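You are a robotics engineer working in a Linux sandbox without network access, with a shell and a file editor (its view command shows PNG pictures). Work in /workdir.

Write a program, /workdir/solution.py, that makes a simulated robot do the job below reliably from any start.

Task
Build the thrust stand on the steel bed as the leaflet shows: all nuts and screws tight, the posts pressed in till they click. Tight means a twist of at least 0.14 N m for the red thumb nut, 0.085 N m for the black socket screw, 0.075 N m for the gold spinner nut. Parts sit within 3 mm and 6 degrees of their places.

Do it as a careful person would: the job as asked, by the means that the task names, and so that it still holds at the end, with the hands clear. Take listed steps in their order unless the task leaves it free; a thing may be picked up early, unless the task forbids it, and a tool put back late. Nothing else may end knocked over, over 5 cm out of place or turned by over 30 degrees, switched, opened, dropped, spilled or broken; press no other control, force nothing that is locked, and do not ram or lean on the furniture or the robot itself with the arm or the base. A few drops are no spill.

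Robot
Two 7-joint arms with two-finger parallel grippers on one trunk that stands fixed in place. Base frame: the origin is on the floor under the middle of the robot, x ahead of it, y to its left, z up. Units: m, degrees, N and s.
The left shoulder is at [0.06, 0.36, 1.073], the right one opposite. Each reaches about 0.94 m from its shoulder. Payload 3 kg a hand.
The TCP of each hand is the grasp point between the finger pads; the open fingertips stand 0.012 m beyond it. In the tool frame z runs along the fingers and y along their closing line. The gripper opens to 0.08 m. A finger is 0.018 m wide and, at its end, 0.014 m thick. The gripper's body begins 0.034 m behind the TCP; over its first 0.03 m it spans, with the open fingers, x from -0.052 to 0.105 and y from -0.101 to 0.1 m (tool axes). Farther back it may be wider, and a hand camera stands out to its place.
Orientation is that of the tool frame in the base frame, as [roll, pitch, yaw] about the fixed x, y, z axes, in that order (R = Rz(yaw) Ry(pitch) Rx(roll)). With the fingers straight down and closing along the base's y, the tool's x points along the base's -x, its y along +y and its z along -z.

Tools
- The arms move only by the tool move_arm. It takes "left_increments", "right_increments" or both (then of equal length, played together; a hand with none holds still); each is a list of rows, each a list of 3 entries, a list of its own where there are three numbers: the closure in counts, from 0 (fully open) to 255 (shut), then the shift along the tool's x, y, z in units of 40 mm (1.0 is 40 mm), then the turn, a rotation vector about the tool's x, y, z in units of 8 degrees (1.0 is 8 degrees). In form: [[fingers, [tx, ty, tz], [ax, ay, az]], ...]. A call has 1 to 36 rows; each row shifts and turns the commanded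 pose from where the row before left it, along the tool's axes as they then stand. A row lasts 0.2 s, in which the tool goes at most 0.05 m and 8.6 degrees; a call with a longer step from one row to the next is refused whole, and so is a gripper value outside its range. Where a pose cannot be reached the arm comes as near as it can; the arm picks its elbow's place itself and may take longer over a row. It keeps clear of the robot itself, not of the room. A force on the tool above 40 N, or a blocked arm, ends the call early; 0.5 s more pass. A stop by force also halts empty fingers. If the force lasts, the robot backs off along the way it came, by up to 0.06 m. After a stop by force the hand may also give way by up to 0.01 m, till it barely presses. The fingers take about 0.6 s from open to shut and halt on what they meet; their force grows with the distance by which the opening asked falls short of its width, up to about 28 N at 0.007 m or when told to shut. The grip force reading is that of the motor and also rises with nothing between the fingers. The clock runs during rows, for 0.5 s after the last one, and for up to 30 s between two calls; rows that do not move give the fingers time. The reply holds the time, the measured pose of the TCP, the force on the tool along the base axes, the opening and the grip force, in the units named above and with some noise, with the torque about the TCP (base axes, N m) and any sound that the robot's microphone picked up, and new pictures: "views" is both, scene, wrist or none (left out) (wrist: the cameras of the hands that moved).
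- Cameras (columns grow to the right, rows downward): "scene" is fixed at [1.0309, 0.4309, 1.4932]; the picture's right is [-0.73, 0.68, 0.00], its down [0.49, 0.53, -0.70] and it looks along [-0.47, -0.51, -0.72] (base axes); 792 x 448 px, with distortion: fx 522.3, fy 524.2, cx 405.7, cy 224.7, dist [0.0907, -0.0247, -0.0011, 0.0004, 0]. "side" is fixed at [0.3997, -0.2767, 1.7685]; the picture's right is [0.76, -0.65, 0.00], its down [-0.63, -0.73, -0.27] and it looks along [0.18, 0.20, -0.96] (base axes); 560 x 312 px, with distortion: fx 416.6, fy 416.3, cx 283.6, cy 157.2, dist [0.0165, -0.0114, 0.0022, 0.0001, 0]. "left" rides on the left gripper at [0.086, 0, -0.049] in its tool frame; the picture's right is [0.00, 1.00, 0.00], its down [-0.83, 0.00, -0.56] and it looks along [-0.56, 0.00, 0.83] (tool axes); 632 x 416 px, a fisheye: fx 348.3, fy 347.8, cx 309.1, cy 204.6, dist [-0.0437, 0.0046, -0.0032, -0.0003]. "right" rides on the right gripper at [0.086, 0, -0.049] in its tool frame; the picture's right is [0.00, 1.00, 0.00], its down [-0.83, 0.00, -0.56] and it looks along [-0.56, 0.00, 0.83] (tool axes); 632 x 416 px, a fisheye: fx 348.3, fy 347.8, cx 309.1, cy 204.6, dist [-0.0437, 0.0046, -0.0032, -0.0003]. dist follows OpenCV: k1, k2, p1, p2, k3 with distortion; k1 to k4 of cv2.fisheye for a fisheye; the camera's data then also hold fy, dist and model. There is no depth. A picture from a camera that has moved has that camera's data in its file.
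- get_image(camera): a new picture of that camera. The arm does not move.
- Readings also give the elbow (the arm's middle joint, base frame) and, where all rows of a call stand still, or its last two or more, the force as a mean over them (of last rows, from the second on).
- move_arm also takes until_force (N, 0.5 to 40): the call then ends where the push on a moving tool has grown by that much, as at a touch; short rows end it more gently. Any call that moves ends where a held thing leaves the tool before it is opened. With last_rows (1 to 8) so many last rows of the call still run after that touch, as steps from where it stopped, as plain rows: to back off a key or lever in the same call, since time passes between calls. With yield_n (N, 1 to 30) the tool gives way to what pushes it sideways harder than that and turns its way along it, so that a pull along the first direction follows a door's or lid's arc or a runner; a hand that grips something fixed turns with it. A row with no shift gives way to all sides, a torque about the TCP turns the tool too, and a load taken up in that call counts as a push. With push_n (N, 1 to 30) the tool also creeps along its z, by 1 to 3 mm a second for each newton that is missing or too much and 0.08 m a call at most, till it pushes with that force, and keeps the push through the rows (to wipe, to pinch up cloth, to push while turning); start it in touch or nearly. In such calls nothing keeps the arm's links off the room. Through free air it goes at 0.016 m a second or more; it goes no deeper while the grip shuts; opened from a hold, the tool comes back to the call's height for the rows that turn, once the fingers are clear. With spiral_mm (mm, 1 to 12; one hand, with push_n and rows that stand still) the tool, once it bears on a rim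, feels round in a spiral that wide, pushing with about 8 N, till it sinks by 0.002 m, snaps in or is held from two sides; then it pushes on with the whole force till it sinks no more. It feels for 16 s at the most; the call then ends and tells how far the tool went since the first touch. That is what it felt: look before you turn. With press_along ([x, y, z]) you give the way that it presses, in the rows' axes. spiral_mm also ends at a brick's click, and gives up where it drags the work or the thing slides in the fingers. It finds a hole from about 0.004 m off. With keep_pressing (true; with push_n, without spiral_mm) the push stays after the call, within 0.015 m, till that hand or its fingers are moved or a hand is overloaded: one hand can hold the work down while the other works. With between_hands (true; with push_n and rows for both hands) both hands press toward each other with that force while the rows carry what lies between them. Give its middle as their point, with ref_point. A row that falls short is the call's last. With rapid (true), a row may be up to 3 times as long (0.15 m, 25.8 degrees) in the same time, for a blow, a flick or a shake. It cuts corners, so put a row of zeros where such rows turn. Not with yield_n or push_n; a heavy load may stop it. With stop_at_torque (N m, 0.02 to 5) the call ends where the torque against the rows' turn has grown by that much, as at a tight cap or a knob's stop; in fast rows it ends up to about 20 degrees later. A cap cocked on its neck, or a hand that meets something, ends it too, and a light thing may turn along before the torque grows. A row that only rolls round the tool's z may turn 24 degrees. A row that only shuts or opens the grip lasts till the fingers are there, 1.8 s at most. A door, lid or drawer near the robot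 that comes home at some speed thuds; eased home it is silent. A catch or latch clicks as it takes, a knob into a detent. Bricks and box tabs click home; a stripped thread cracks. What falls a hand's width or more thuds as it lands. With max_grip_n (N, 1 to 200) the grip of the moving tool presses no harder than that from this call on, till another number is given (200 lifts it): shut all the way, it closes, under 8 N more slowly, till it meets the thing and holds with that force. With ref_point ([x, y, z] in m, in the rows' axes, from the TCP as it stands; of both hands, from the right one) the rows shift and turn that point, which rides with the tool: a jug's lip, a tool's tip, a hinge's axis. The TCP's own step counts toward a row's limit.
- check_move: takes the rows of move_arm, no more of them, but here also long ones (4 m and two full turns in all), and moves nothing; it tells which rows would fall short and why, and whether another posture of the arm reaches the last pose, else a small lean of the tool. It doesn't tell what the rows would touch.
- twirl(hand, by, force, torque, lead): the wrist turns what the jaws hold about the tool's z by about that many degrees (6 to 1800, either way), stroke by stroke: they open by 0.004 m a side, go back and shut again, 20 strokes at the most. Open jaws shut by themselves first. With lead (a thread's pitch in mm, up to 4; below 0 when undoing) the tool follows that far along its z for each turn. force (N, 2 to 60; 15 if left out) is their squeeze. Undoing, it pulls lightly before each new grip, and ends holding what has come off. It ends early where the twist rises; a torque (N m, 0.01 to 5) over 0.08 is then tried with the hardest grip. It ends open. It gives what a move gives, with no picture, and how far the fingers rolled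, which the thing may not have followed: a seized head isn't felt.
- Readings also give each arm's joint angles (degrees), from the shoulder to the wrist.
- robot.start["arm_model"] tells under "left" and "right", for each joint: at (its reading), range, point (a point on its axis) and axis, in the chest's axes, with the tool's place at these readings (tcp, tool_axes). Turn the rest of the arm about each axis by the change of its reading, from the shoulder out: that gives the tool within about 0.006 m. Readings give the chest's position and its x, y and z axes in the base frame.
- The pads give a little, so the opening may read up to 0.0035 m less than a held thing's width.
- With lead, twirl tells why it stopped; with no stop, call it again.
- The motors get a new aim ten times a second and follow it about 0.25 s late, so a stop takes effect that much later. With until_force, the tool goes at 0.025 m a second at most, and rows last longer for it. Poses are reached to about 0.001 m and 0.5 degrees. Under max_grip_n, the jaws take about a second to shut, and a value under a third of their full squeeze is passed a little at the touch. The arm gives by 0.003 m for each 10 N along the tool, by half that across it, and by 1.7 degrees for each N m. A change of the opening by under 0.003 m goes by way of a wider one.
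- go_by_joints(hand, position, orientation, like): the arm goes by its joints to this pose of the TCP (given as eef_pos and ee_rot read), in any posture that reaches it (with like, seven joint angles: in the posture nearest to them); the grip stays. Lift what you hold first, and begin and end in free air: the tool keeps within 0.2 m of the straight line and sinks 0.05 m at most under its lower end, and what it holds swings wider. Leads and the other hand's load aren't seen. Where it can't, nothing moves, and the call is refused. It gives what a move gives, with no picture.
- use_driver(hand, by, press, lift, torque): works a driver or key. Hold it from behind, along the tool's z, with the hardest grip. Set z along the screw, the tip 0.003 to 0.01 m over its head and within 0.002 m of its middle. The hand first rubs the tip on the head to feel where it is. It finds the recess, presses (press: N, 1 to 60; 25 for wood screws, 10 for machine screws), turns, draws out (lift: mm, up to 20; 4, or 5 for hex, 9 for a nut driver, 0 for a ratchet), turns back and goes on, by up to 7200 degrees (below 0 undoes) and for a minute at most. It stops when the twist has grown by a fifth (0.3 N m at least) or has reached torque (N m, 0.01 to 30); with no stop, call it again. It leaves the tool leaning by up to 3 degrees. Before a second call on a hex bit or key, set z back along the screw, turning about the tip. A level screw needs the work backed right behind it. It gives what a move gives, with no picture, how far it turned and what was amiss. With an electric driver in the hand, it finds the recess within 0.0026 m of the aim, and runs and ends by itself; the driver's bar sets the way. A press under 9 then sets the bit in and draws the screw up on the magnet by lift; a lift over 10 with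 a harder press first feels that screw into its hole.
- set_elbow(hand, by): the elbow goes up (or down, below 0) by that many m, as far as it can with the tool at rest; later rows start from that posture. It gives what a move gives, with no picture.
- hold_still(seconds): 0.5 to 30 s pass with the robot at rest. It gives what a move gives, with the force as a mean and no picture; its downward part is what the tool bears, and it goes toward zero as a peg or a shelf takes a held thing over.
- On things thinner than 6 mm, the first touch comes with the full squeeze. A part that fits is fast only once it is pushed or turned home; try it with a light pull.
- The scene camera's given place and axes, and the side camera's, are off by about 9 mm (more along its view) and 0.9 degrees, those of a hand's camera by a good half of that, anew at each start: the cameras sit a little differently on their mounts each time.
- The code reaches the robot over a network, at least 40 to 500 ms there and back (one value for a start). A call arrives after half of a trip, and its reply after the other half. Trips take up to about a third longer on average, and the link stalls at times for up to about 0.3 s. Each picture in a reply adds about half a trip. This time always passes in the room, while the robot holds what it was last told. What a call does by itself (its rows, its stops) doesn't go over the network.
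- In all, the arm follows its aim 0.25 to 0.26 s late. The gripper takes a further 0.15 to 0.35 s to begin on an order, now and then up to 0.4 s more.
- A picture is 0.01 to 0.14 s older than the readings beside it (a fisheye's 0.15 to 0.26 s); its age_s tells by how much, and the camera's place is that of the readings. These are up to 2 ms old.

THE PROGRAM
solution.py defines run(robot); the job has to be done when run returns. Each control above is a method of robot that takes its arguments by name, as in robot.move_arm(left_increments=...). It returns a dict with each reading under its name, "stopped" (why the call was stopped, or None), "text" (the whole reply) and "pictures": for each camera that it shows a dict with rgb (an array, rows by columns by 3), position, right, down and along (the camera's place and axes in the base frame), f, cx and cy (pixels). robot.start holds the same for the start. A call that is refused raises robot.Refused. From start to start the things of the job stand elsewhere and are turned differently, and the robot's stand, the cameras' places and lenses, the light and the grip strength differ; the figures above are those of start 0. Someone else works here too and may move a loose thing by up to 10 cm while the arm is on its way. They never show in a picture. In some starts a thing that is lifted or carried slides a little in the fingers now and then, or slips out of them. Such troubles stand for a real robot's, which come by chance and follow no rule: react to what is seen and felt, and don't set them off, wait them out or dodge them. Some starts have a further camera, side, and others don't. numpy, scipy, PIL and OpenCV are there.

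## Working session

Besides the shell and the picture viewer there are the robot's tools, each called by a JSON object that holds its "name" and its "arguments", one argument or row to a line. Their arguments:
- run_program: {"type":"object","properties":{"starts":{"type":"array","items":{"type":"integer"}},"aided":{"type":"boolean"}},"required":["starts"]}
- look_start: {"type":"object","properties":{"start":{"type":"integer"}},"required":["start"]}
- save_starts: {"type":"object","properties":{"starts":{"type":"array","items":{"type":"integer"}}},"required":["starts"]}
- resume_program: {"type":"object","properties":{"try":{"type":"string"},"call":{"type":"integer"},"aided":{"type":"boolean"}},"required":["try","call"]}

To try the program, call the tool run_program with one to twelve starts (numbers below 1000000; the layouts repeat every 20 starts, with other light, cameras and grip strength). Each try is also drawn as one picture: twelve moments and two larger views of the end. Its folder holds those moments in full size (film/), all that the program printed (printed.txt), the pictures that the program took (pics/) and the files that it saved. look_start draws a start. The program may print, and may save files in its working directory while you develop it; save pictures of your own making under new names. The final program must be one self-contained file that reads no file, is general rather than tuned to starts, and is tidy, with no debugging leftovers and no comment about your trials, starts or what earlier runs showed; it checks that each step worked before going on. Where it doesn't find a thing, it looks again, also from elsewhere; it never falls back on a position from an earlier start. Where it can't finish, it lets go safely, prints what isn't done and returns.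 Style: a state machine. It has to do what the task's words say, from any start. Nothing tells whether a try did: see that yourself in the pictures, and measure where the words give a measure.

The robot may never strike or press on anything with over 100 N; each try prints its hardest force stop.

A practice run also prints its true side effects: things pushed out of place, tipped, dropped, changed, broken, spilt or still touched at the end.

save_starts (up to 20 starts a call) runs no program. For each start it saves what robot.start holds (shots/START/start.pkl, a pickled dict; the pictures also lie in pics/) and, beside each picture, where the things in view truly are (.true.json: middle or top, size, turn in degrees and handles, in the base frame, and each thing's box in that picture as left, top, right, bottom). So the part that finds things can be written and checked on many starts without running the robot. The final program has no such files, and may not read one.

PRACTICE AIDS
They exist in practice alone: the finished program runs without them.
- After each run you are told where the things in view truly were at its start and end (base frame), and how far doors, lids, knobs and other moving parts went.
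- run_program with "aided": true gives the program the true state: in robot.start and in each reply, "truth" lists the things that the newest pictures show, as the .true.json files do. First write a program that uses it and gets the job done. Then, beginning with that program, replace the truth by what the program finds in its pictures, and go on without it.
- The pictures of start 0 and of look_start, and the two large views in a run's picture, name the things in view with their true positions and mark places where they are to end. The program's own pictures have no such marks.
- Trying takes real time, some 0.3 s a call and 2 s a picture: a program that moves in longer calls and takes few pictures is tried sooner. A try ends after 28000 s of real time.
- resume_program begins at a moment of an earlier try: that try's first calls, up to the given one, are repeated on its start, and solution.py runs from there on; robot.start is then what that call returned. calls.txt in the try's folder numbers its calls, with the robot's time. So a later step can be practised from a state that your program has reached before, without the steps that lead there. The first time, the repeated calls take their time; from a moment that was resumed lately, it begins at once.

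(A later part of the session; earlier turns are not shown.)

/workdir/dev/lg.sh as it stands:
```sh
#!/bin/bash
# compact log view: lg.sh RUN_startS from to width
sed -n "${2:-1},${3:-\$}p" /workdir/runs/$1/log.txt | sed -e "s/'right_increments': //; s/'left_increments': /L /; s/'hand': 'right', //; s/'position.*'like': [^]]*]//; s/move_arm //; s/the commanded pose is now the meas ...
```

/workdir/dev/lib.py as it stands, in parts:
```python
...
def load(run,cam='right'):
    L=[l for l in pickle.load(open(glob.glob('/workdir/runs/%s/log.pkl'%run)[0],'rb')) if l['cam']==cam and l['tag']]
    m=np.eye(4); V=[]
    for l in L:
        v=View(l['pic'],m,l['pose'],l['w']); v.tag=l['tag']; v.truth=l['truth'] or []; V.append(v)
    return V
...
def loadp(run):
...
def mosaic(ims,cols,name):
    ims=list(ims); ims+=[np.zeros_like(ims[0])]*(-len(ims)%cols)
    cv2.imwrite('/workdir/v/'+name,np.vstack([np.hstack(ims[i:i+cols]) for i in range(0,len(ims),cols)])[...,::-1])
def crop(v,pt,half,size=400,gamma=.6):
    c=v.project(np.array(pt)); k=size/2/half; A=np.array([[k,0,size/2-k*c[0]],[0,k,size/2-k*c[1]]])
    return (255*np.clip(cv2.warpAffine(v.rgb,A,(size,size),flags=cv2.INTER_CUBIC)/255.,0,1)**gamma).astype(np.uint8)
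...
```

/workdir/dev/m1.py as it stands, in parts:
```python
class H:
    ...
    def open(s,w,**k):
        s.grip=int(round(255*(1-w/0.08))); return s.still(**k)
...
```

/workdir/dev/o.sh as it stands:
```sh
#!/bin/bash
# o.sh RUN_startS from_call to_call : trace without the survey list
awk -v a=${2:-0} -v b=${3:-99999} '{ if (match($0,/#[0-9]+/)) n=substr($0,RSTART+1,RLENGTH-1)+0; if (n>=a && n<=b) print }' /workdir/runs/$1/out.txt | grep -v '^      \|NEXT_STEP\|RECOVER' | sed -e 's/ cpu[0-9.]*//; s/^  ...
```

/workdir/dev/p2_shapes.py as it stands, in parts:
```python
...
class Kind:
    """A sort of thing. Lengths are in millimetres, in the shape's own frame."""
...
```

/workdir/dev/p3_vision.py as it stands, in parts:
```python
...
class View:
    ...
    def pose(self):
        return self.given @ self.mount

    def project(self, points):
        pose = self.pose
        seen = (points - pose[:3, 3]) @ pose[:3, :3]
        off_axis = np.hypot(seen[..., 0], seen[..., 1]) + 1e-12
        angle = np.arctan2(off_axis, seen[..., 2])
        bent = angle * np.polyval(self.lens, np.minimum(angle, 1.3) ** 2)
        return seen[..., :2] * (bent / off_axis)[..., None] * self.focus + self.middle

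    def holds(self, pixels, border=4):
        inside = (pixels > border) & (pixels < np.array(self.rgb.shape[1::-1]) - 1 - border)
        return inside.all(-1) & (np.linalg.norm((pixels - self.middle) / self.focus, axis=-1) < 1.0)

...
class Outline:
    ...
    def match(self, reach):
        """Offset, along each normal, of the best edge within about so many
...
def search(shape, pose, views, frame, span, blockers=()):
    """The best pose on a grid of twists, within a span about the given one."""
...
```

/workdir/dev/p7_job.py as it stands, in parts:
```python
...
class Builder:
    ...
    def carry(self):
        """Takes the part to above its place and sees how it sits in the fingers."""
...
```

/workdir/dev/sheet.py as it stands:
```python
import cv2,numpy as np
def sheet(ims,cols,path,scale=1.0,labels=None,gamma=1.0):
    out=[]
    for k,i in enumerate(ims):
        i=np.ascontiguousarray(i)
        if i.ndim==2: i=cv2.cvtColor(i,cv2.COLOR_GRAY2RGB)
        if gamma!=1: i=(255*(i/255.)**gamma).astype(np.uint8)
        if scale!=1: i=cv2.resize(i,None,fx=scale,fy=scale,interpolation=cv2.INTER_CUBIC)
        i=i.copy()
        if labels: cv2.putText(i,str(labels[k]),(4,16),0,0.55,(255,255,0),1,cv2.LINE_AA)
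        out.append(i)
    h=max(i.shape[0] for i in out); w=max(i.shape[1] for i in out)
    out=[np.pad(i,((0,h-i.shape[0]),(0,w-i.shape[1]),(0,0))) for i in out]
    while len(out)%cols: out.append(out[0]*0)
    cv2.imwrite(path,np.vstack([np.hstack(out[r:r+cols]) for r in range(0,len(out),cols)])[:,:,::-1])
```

```bash
cd /workdir/dev; cat > t50.py <<'E'
# truth history of a part: run name
from lib import *
import sys
f=open('/workdir/runs/%s/pics.pk'%sys.argv[1],'rb'); last=None
while True:
    try: d=pickle.load(f)
    except Exception: break
    T=[(np.round(np.array(t['centre'])*1e3).astype(int).tolist(),t['yaw'],t['tilt']) for t in d['truth'] if sys.argv[2] in t['name']]
    if T and T!=last: print(d['n'],d['tag'],T); last=T
E
python3 t50.py 018_start45 propeller | tail -12; ./lg.sh 018_start45 517 535 170 | grep -v "rows g[0-9]*}"; for r in 018_start34 018_start57 015_start30 015_start7 015_start8 015_start12; do python3 t50.py $r propeller | tail -3; done
```

```text
3 prepare  [([628, -377, 757], -78.0, 0)]
404 grip propeller [([628, -378, 803], -78.0, 0)]
409 locate propeller [([589, -175, 814], 90.0, 0)]
522 check spinner nut [([588, -175, 814], 90.0, 0)]
549 locate post [([588, -175, 814], 159.0, 0)]
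573 locate post [([588, -175, 814], -139.0, 0)]
#517 {4 rows g255,until_force: 3.0} t1780.1 p[0.5903,-0.1756,0.8429] r[180.0,-0.3,-21.5] F[-0.3,0.2,0.8] w0.0150 gf28.6 STOP stopped in row 4: TOUCH
#518 {2 rows g255,until_force: 3.0} t1781.2 p[0.5903,-0.1756,0.8429] r[180.0,-0.3,-21.5] F[-0.1,-0.9,0.0] w0.0150 gf28.6 STOP stopped in row 2: TOUCH
#519 twirl {by: 1800,force: 30,lead: 0.8,torque: 0.12} t1844.2 p[0.5878,-0.1754,0.8404] r[-179.9,-0.4,57.6] F[0.2,0.5,-0.3] w0.0247 gf0.0  fingers rolled: 1180.0 | stroke
#522 {1 rows g153,views: wrist} t1847.6 p[0.5884,-0.1758,0.9011] r[-179.9,-0.4,57.6] F[-0.1,0.0,0.1] w0.0320 gf0.1  
#524 {7 rows g166,until_force: 3.0} t1852.6 p[0.5872,-0.1751,0.8603] r[180.0,0.1,104.8] F[-0.1,0.0,0.2] w0.0280 gf0.0  
#528 {7 rows g166,until_force: 3.0} t1857.1 p[0.5879,-0.1752,0.837] r[179.8,0.0,105.0] F[0.1,0.0,-0.5] w0.0280 gf0.1  
#529 twirl {by: 1800,force: 30,lead: 0.8,torque: 0.12} t1922.8 p[0.5882,-0.1753,0.8358] r[179.8,0.1,-95.4] F[-0.4,-0.2,-0.1] w0.0248 gf0.1 STOP the twist at the wrist ros
#532 {1 rows g166,views: wrist} t1926.2 p[0.5879,-0.176,0.886] r[179.8,0.1,-95.4] F[0.2,0.2,-0.2] w0.0279 gf0.1  
#534 {1 rows g163,views: wrist} t1930.4 p[0.4896,0.0422,0.866] r[-180.0,-0.1,-74.9] F[-0.2,0.1,0.6] w0.0288 gf0.0  
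416 check propeller [([587, -225, 814], -91.0, 0)]
467 check spinner nut [([588, -225, 814], -91.0, 0)]
478 check spinner nut [([587, -225, 814], -91.0, 0)]
362 grip propeller [([628, -427, 802], -75.0, 0)]
364 carry propeller [([588, -225, 864], -90.0, 0)]
375 check propeller [([588, -224, 814], -90.0, 0)]
434 check propeller [([537, -175, 814], 90.0, 0)]
512 check spinner nut [([537, -176, 814], 90.0, 0)]
523 check spinner nut [([537, -176, 814], 89.0, 0)]
464 grip propeller [([627, -377, 802], -78.0, 0)]
466 carry propeller [([586, -175, 863], -89.0, 1)]
478 check propeller [([588, -175, 814], -89.0, 0)]
386 grip propeller [([678, -476, 802], -78.0, 0)]
388 carry propeller [([637, -276, 866], -90.0, 0)]
402 check propeller [([638, -275, 814], -90.0, 0)]
390 grip propeller [([627, -377, 803], -78.0, 0)]
392 carry propeller [([589, -177, 863], -90.0, 0)]
405 check propeller [([589, -175, 814], -90.0, 0)]
```

```bash
cd /workdir/runs; for d in 01[3458]_*; do python3 - $d <<'E'
import re,sys
d=sys.argv[1]; out=[]; lifts=0
for l in open(d+'/out.txt'):
    m=re.match(r'#\d+ t\d+ cpu\d+ (CARRY|DRIVE) ',l)
    m2=re.search(r'#(\d+) in hand ([\d.]+) moved\(([-\d.]+),([-\d.]+),([-\d.]+)\) turned ([\d.]+) (\w+)',l)
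    if m2 and float(m2[2])>0.3 and (max(abs(float(m2[i])) for i in (3,4,5))>2.5 or float(m2[6])>4): out.append('slide:%s#%s(%s,%s°)'%(m2[7],m2[1],m2[5],m2[6]))
    m3=re.search(r'!! #(\d+) (Dropped the (.*) has slipped|Trouble the (.*) is no longer where)',l)
    if m3: out.append(('DROP:%s'%m3[3] if m3[3] else 'moved:%s'%m3[4])+'#'+m3[1])
    last=l
print(d,' '.join(out)[:200],'|',last.strip()[:20])
E
done
```

```text
013_start0  | END t1239 cpu111
013_start10 moved:motor#205 | END t1341 cpu123
013_start13  | END t438 cpu34
013_start17 moved:driver#61 | END t344 cpu56
013_start18  | END t668 cpu33
013_start5 DROP:thumb nut#196 DROP:thumb nut#222 DROP:thumb nut#248 DROP:thumb nut#275 | END t724 cpu62
013_start6  | END t952 cpu83
013_start9  | END t1340 cpu119
014_start11  | END t1763 cpu57
014_start13 slide:motor#468(-4.4,0.8°) slide:post#769(-9.4,1.5°) | END t2944 cpu177
014_start17 slide:block#57(-1.3,2.2°) moved:screw#284 slide:screw#332(1.2,7.5°) | END t1800 cpu109
014_start4 slide:post#541(-21.8,6.0°) slide:post#544(-15.1,6.7°) | END t1948 cpu79
015_start1001  | END t2049 cpu60
015_start12 DROP:spacer#39 slide:guard#535(-4.5,1.8°) | END t1742 cpu59
015_start14  | END t691 cpu187
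015_start15 slide:guard#524(-0.4,0.4°) | END t1671 cpu56
015_start16  | END t1964 cpu63
015_start19 DROP:thumb nut#87 slide:thumb#111(-3.0,0.3°) | END t1756 cpu60
015_start20 DROP:motor#209 | END t986 cpu129
015_start25  | END t1726 cpu58
015_start30 moved:guard ring#637 | END t2075 cpu67
015_start37 slide:spinner#446(0.6,6.5°) slide:guard#616(-0.1,0.6°) | END t2077 cpu63
015_start7  | END t2036 cpu65
015_start8 moved:motor#202 | END t1759 cpu58
018_start21 DROP:spacer#52 slide:screw#305(0.2,6.1°) | END t1728 cpu424
018_start22  | END t1518 cpu86
018_start23  | END t367 cpu106
018_start29 slide:cell#139(-16.5,0.2°) | END t1598 cpu215
018_start33 DROP:spacer#44 | END t1098 cpu577
018_start34  | END t1930 cpu135
018_start36  | END t1171 cpu189
018_start38  | END t450 cpu120
018_start40  | END t394 cpu111
018_start45  | END t3106 cpu596
018_start50 DROP:thumb nut#143 | END t672 cpu121
018_start57 slide:motor#197(-5.4,0.6°) | END t1486 cpu96
```

```bash
cd /workdir/dev
./lg.sh 018_start21 329 338 120; ./o.sh 018_start21 346 384 170 | grep -v posture | head; ./o.sh 018_start34 528 547 | grep -v "settle.*bed"; ./lg.sh 018_start34 540 547 150
cat > t51.py <<'E'
from lib import *
V=loadp('018_start21'); pt=np.array([.567,-.486,.744])
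vs=[v for v in V if 335<v.n<400 and v.holds(v.project(pt))]
print([(v.n,int(np.linalg.norm(v.pose[:3,3]-pt)*1e3)) for v in vs])
mosaic([crop(v,pt,50,300) for v in vs[:8]],4,'a.png')
E
python3 t51.py
```

```text
#329 {1 rows g255,views: wrist} t1019.4 p[0.5161,-0.496,0.8096] r[-179.7,10.0,89.9] F[0.1,0.6,-0.2] w0.0087 gf42.0  
#330 {15 rows g201} t1023.5 p[0.6281,-0.2711,0.8791] r[-179.7,11.1,105.9] F[0.3,0.4,-0.3] w0.0172 gf0.0  heard: thud
#331 {2 rows g201} t1024.7 p[0.6281,-0.2712,0.8791] r[-179.8,10.9,105.9] F[0.2,0.5,-0.3] w0.0172 gf0.0  
#332 {3 rows g201} t1026.1 p[0.628,-0.2719,0.9284] r[-179.8,10.9,105.9] F[-0.6,1.0,0.1] w0.0172 gf0.1  
#333 {2 rows g0} t1028.1 p[0.6268,-0.2717,0.9686] r[-179.8,10.9,105.9] F[0.3,0.9,0.2] w0.0799 gf0.1  
#334 go_by_joints {} t1030.9 p[0.6282,-0.2724,0.9683] r[-179.8,11.1,105.7] F[0.5,-0.1,-0.5] w0.0799 gf0.2  
#335 {8 rows g0} t1033.3 p[0.621,-0.2468,0.9432] r[179.7,-9.9,105.7] F[-0.9,0.0,-0.4] w0.0799 gf0.1  
#336 {1 rows g0,views: wrist} t1034.3 p[0.6209,-0.2468,0.9431] r[179.7,-9.9,105.7] F[0.5,-0.3,0.2] w0.0799 gf0.0  
#337 {15 rows g0} t1038.3 p[0.5678,-0.2977,0.9344] r[-179.9,0.0,-163.9] F[-0.5,0.2,-0.4] w0.0799 gf0.0  
#338 {1 rows g0,views: wrist} t1039.2 p[0.5679,-0.2976,0.9344] r[-179.9,0.0,-164.0] F[0.0,0.5,0.4] w0.0799 gf0.0  
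#346 candidates 0.26(652.1,-198.5,752.6 y101.5 l80.4) 0.25(652.1,-198.5,752.7 y91.7 l81.0) 0.20(639.2,-204.4,801.6 y-180.0 l180.0)
#346 examine 0.26 (652.1,-198.5,752.6 y101.5 l80.4) screw err(-128.3,41.3,10.1) yaw0.0 tl78
#352 candidates 0.25(567.4,-260.6,740.1 y-160.0 l15.0) 0.24(566.0,-259.5,738.3 y1.4 l11.2) 0.23(564.2,-262.1,739.6 y-0.0 l0.0)
#352 examine 0.25 (567.4,-260.6,740.1 y-160.0 l15.0) screw err(-213.8,-30.4,4.8) yaw0.0 tl78
#365 candidates 0.72(568.1,-493.9,742.7 y97.5 l81.0) 0.68(567.8,-494.7,741.4 y96.5 l77.6) 0.55(382.4,38.2,739.0 y-3.1 l23.2)
#370 candidates 0.36(574.3,-463.8,752.7 y119.4 l175.0) 0.29(574.4,-469.1,758.1 y120.0 l165.0) 0.27(574.8,-500.4,742.7 y85.4 l81.0)
#370 examine 0.36 (574.3,-463.8,752.7 y119.4 l175.0) screw err(-205.5,-232.7,-0.2) yaw0.0 tl78
#376 candidates 0.08(415.0,35.5,750.5 y-0.3 l111.0) 0.08(401.2,60.6,742.7 y-87.6 l81.0) 0.08(401.3,50.2,742.7 y-88.4 l81.0)
#376 examine 0.08 (415.0,35.5,750.5 y-0.3 l111.0) screw err(-372.4,266.6,3.3) yaw0.0 tl78
#383 candidates 0.27(655.2,-130.5,750.1 y-40.0 l15.0) 0.26(649.3,-152.1,801.6 y-180.0 l180.0) 0.26(644.1,-144.0,801.6 y180.0 l180.0)
#528 candidates 0.72(581.5,-305.1,759.9 y133.2 l102.9) 0.21(593.9,-317.6,740.0 y-0.5 l9.6) 0.21(585.3,-320.7,739.6 y-0.0 l0.0)
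#528 examine 0.72 (581.5,-305.1,759.9 y133.2 l102.9) post err(0.5,0.1,-0.6) yaw0.0 tl102
#528 t1688 GRIP post sb2.0
grasp right tool(490.0,85.5,796.6 y-7.4 l0.0) [0. 0. 4.] open29
#530 settle 0.89 (490.3,39.5,739.6 y90.1 l0.0) rack
#530 settle 0.89 (490.3,39.5,739.6 y90.1 l0.0) rack
#530 holder 0.81 (490.2,84.7,745.4 y90.1 l0.7) rel  post err(0.7,-0.2,-0.6) yaw0.0 tl0
grasp right tool(490.8,84.8,796.4 y-14.9 l0.7) [0. 0. 4.] open29
#539 in hand 0.83 moved(-0.1,0.2,0.2) turned 0.2 post err(1.1,-0.2,-0.3) yaw0.0 tl0
#539 settle 0.88 (490.1,39.3,739.6 y90.0 l0.0) rack
#539 settle 0.88 (490.1,39.3,739.6 y90.0 l0.0) rack
#539 t1712 CARRY post sb2.0
#542 in hand 0.74 moved(0.1,0.1,0.5) turned 0.2 post err(0.2,-0.7,-0.2) yaw0.0 tl1
#542 t1719 SET_IN post sb2.0
!! #546 Trouble the post touched something too early
#547 t1726 CARRY post sb3.0
#540 {19 rows g255} t1716.6 p[0.5839,-0.3045,0.8923] r[-179.8,0.1,120.3] F[-0.1,0.2,-0.7] w0.0120 gf42.9  stops so far: 2,the hardest at 40 N
#541 {2 rows g255} t1717.7 p[0.5857,-0.3021,0.8324] r[-179.9,0.1,120.4] F[-1.0,-0.4,-0.5] w0.0120 gf43.1  stops so far: 2,the hardest at 40 N
#542 {1 rows g255,views: wrist} t1718.7 p[0.5856,-0.3021,0.832] r[-179.8,0.1,120.4] F[-0.1,0.1,0.1] w0.0120 gf43.0  stops so far: 2,the hardest at 40 
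#543 {1 rows g255} t1720.0 p[0.5863,-0.303,0.832] r[-179.8,0.1,120.4] F[0.3,-0.1,-0.1] w0.0120 gf42.8  stops so far: 2,the hardest at 40 N
#544 {9 rows g255,until_force: 3.0} t1722.4 p[0.586,-0.3041,0.8109] r[-179.8,0.1,120.4] F[0.3,0.6,-1.1] w0.0120 gf43.1 STOP stopped in row 8: TOUCH| s
#545 {3 rows g255,until_force: 3.0} t1724.0 p[0.5866,-0.3034,0.8055] r[-179.8,0.1,120.4] F[0.3,0.0,0.3] w0.0120 gf42.9 STOP stopped in row 3: TOUCH| s
#546 {1 rows g255,until_force: 3.0} t1725.1 p[0.5863,-0.3036,0.8054] r[-179.8,0.1,120.4] F[0.6,0.0,0.9] w0.0120 gf43.3 STOP stopped in row 1: TOUCH| s
#547 {3 rows g255} t1726.5 p[0.5852,-0.3045,0.8554] r[-179.8,0.1,120.3] F[0.1,-0.3,-0.2] w0.0120 gf42.9  stops so far: 2,the hardest at 40 N
[(336, 412), (338, 301), (355, 339), (363, 515), (365, 351), (368, 171), (370, 171), (388, 329)]
```

View /workdir/v/a.png

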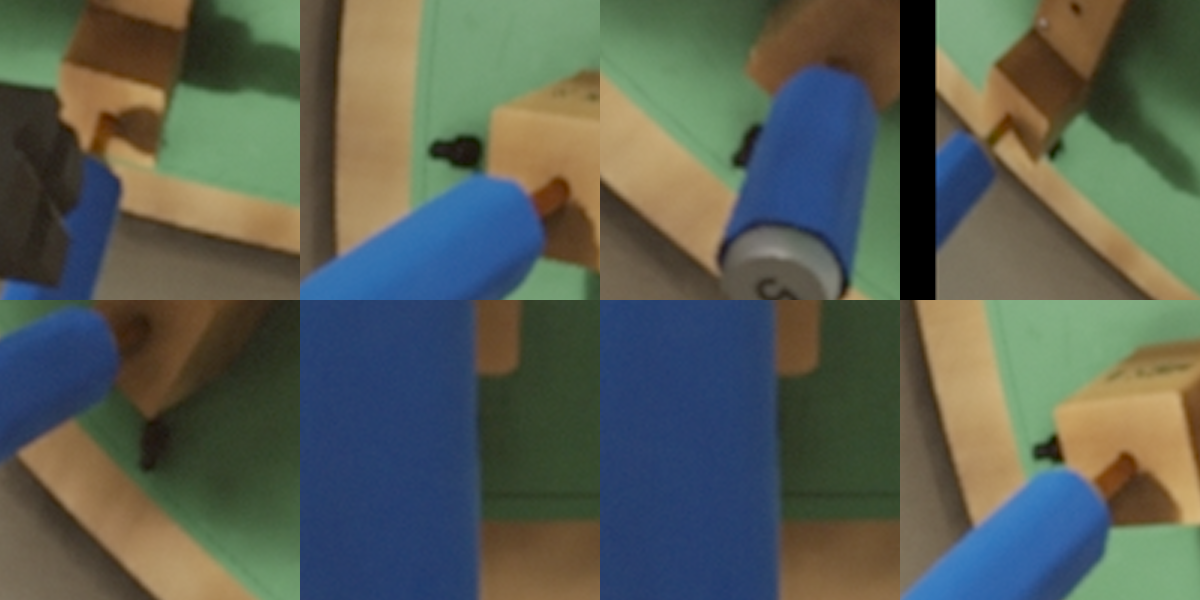

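```bash
cd /workdir/dev
sed -n 1,84p p4_arm.py; cat world.py; cat t9.py; cat ed.py
```

```text
# --------------------------------------------------------------------------
# The arms
# --------------------------------------------------------------------------

ROW_SHIFT, ROW_TURN, MOST_ROWS = 40 * MM, 8.0, 36
SHUT = 255
LIGHT_TOUCH = 3.0
ARM_SPLAY = 0.19  # how far the tool strays outward as the arm gives under a push


class Trouble(Exception):
    """Something did not go as it should."""


class Dropped(Trouble):
    """The held thing has left the fingers."""


class ArmModel:
    """Kinematics of one arm, from the joint axes that the robot reports."""

    def __init__(self, start, side):
        model = start["arm_model"][side]
        chest = np.array(start["chest position"], float)
        self.at = np.radians(model["at"])
        self.limits = np.radians(model["range"])
        self.points = np.array(model["point"], float) + chest
        self.axes = unit(model["axis"])
        self.tool = shift(*(np.array(model["tcp"]) + chest))
        self.tool[:3, :3] = Rotation.from_matrix(np.array(model["tool_axes"]).T).as_matrix()
        self.sense = float(np.sign(self.axes[0, 2]))

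    def forward(self, joints):
        """Tool poses, joint points and joint axes for rows of joint angles."""
        pose = np.tile(np.eye(4), (len(joints), 1, 1))
        points, axes = [], []
        for point, axis, angle in zip(self.points, self.axes, (joints - self.at).T):
            points.append(pose[:, :3, :3] @ point + pose[:, :3, 3])
            axes.append(pose[:, :3, :3] @ axis)
            step = np.tile(np.eye(4), (len(joints), 1, 1))
            step[:, :3, :3] = Rotation.from_rotvec(angle[:, None] * axis).as_matrix()
            step[:, :3, 3] = point - step[:, :3, :3] @ point
            pose = pose @ step
        return pose @ self.tool, np.stack(points, 1), np.stack(axes, 1)

    def _approach(self, joints, poses, free):
        """Turns the free joints by as little as brings the tool to the poses; also tells if it gets there."""
        joints = joints.copy()
        for _ in range(20):
            tool, points, axes = self.forward(joints)
            twist = Rotation.from_matrix(poses[:, :3, :3] @ tool[:, :3, :3].transpose(0, 2, 1)).as_rotvec()
            miss = np.hstack([poses[:, :3, 3] - tool[:, :3, 3], 0.2 * twist])
            if np.abs(miss).max() < 1e-4:
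                break
            slope = np.concatenate([np.cross(axes, tool[:, None, :3, 3] - points), 0.2 * axes], -1)[:, free]
            normal = slope.transpose(0, 2, 1) @ slope + 1e-5 * np.eye(6)
            step = (slope @ np.linalg.solve(normal, miss[..., None]))[..., 0]
            joints[:, free] += step / np.maximum(1, np.abs(step).max(1, keepdims=True) / 0.4)
        return joints, np.abs(miss).max(1) < 5e-4

    def room(self, joints):
        """How many degrees the joints stay inside their limits; a nearly
        straight elbow or wrist is as bad as a limit."""
        room = np.degrees(np.minimum(joints - self.limits[:, 0], self.limits[:, 1] - joints))
        room[..., 3] = np.minimum(room[..., 3], np.degrees(joints[..., 3]) - 28)
        room[..., 5] = np.minimum(room[..., 5], np.degrees(joints[..., 5]) - 5)
        return room.min(-1)

    def solve(self, poses, swivel=0.0):
        """Joint angles for each pose, with the elbow upright or swivelled by
        so many degrees, and their room (below 0: out of reach)."""
        poses = np.asarray(poses)
        ahead = poses[:, :3, 3] - 0.3 * poses[:, :3, 2] - self.points[0]
        bearing = np.arctan2(ahead[:, 1], ahead[:, 0])
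        yaw = np.arctan2(-poses[:, 0, 1], poses[:, 1, 1])
        joints = np.tile(np.radians([0.0, 25.0, 0.0, 125.0, 0.0, 40.0, 0.0]), (len(poses), 1))
        joints[:, 2], joints[:, 6] = np.radians(swivel), self.sense * (bearing - yaw)
        joints[:, 0] = self.sense * bearing - joints[:, 2]
        joints, reached = self._approach(joints, poses, [0, 1, 3, 4, 5, 6])
        middle = self.limits.mean(1)
        joints = middle + wrap(joints - middle, 2 * math.pi)
        return joints, np.where(reached, self.room(joints), -1.0)
from lib import *
import json
NM={'guard ring':'guard ring','load cell':'cell','motor':'motor','spacer':'block','propeller':'propeller','thumb nut':'thumb','spinner nut':'spinner','screw':'screw'}
def truth_of(s):
    T=[]
    for f in glob.glob('/workdir/shots/%d/pics/*.true.json'%s):
        for t in json.load(open(f))['things']:
            if not any(t['name']==u['name'] and np.allclose(t['centre'],u['centre'],atol=2e-3) for u in T): T.append(t)
    return T
class FakeRobot:
    class Refused(Exception): pass
    def __init__(s,n): s.start=pickle.load(open('/workdir/shots/%d/start.pkl'%n,'rb'))
def world(s):
    T=truth_of(s); b=Builder(FakeRobot(s)); W=b.bench; W.unseen_height=0
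    d=[t for t in T if 'driver' in t['name']]; pr=[t for t in T if 'propeller' in t['name']]
    bed=(true_poses(T,'bed') or [flat(d[0]['centre'][0]+.08,d[0]['centre'][1]+.252,.75,-90) if d else flat(pr[0]['centre'][0]-.04,pr[0]['centre'][1]+.202,.75,-90)])[0]; bed[2,3]=0.75; W.add('bed',bed); c=apply(bed,(-0.03,0,0)); W.height=0.74
    W.mat=((c[0]-.236,c[0]+.316),(c[1]-.360,c[1]+.357))
    L=[t for t in T if t['name']=='leaflet']
    if L: W.add('leaflet',flat(*L[0]['centre'][:2],0.74,L[0]['yaw']+90)@shift(-0.097))
    else: W.add('leaflet',flat(c[0]+0.26,c[1]-0.04,0.74,0))
    W.add('driver stand',flat(c[0]-.080,c[1]-.282,.74,-90)); W.add('rack',flat(c[0]-.098,c[1]+.235,.74,90))
    W.add('driver',W.named('driver stand')[0].pose@shift(z=4*MM))
    for p in b.holders(KINDS['post']): W.add('post',p)
    W.add('propeller stand',flat(c[0]+.04,c[1]-.232,.74,90))
    for n in LOOSE_PARTS:
        P=true_poses(T,NM[n]); k=sum(st.part==n for st in LEAFLET_STEPS)
        for p in P:
            p[2,3]=0.753 if n=='propeller' else 0.74
            W.add(n,p)
        if len(P)!=k: print('   (start %d: %d of %d %s in the truth)'%(s,len(P),k,n))
    b.right.aim=PARKING['right']; b.surveyed=True
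    return b
def gs(G,thing):
    if G is None: return 'NONE'
    t=thing.pose@inverse(G.hold)
    return 'r%d '%round(angle_between(G.hold,G.approach))*(angle_between(G.hold,G.approach)>1)+'t%d w%d+%d c(%g,%g)'%(round(lean_of(t@turn('y',180))),G.width*1e3,round((G.opening-G.width)*1e3),G.contact[0]*1e3,G.contact[2]*1e3)
from world import *
import sys
for s in map(int,sys.argv[1:]) if len(sys.argv)>1 else range(20):
    b=world(s); out=[]; t0=time.time()
    while True:
        w=[st for st in b.agenda if st not in b.done]
        if not w: break
        b.step=st=w[0]
        spare=[t for t in b.bench.named(st.part) if t not in b.seated.values()]
        if not spare: b.done.add(st); continue
        b.thing=th=spare[0]
        G=plan_grasp(b.bench,b.right,th,*b.goals(),end_on=st.perches)
        o=gs(G,th)
        if G is None:
            if b.driver_is_in_the_way(): b.plan_driver_detour(); out.append('DETOUR'); continue
            for h in (b.right,b.left):
                G2=plan_grasp(b.bench,h,th,*b.staging_goals(h)); o+=' stage-%s:%s'%(h.side,gs(G2,th))
                if G2: break
        out.append('%s %s'%(st.part[:5],o))
        th.pose=b.place(st); b.done.add(st)
        if st.part!='driver': b.seated[st]=th
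    print(s,' | '.join(out),'%.0fs'%(time.time()-t0),flush=True)
def sub(f,a,b,n=1):
    s=open(f).read(); assert s.count(a)==n,(f,a,s.count(a))
    open(f,'w').write(s.replace(a,b))
def between(f,a,b,new):
    s=open(f).read(); i=s.index(a); j=s.index(b,i); assert s.count(a)==1,(f,a)
    open(f,'w').write(s[:i]+new+s[j:])
```

```bash
cd /workdir/dev; wc -l p*.py tail.py tap.py hook_*.py world.py t9.py; cat build.sh; cat p1_geometry.py
```

```text
    88 p1_geometry.py
   260 p2_shapes.py
   408 p3_vision.py
   235 p4_arm.py
   178 p5_bench.py
   177 p6_plan.py
   785 p7_job.py
    84 tail.py
    25 tap.py
    27 hook_a.py
    27 hook_b.py
     3 hook_early.py
    36 world.py
    22 t9.py
  2355 total
#!/bin/bash
# build.sh            -> plain program;  build.sh dev [extra.py] -> with logging tail
cd /workdir/dev
cat p[0-9]*.py > ../solution.py
if [ "$1" = dev ]; then cat tap.py tail.py $2 >> ../solution.py; fi
python3 -m py_compile ../solution.py && wc -l ../solution.py
"""Builds the thrust stand of the leaflet with a two-armed robot.

A state machine walks through the leaflet's steps. Every part is found with a
hand camera by fitting its shape to the pictures, is looked at again just
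before it is gripped and once more in the fingers, is set in by feel, and is
checked in its place before the next step begins.
"""
import enum
import functools
import itertools
import math
from dataclasses import dataclass, replace

import cv2
import numpy as np
from scipy.spatial import ConvexHull
from scipy.spatial.transform import Rotation

MM = 0.001
UP = np.array([0.0, 0.0, 1.0])


# --------------------------------------------------------------------------
# Poses (4 x 4 matrices)
# --------------------------------------------------------------------------

def shift(x=0.0, y=0.0, z=0.0):
    pose = np.eye(4)
    pose[:3, 3] = x, y, z
    return pose


def turn(axis, degrees):
    pose = np.eye(4)
    pose[:3, :3] = Rotation.from_euler(axis, degrees, degrees=True).as_matrix()
    return pose


def flat(x, y, z, yaw=0.0):
    return shift(x, y, z) @ turn("z", yaw)


def raised(pose, height):
    return shift(z=height) @ pose


def inverse(pose):
    return np.linalg.inv(pose)


def apply(pose, points):
    return np.asarray(points, float) @ pose[:3, :3].T + pose[:3, 3]


def apply_each(poses, points):
    return points @ poses[:, :3, :3].transpose(0, 2, 1) + poses[:, None, :3, 3]


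def yaw_of(pose):
    return math.degrees(math.atan2(pose[1, 0], pose[0, 0]))


def lean_of(pose):
    """Angle between the pose's z axis and straight up."""
    return math.degrees(math.acos(np.clip(pose[2, 2], -1, 1)))


def wrap(angle, period=360.0):
    return (angle + period / 2) % period - period / 2


def angle_between(a, b):
    return math.degrees(Rotation.from_matrix(a[:3, :3].T @ b[:3, :3]).magnitude())


def distance(a, b):
    return float(np.linalg.norm(a[:3, 3] - b[:3, 3]))


def unit(vectors):
    vectors = np.asarray(vectors, float)
    return vectors / (np.linalg.norm(vectors, axis=-1, keepdims=True) + 1e-12)


def pointing_down(position, yaw=0.0, tilt=0.0):
    """Tool pose with the fingers down. At yaw 0 the camera is on the robot's
    side; a positive tilt, about the closing line, lowers the camera."""
    return flat(*position, yaw) @ turn("y", 180.0 - tilt)
```

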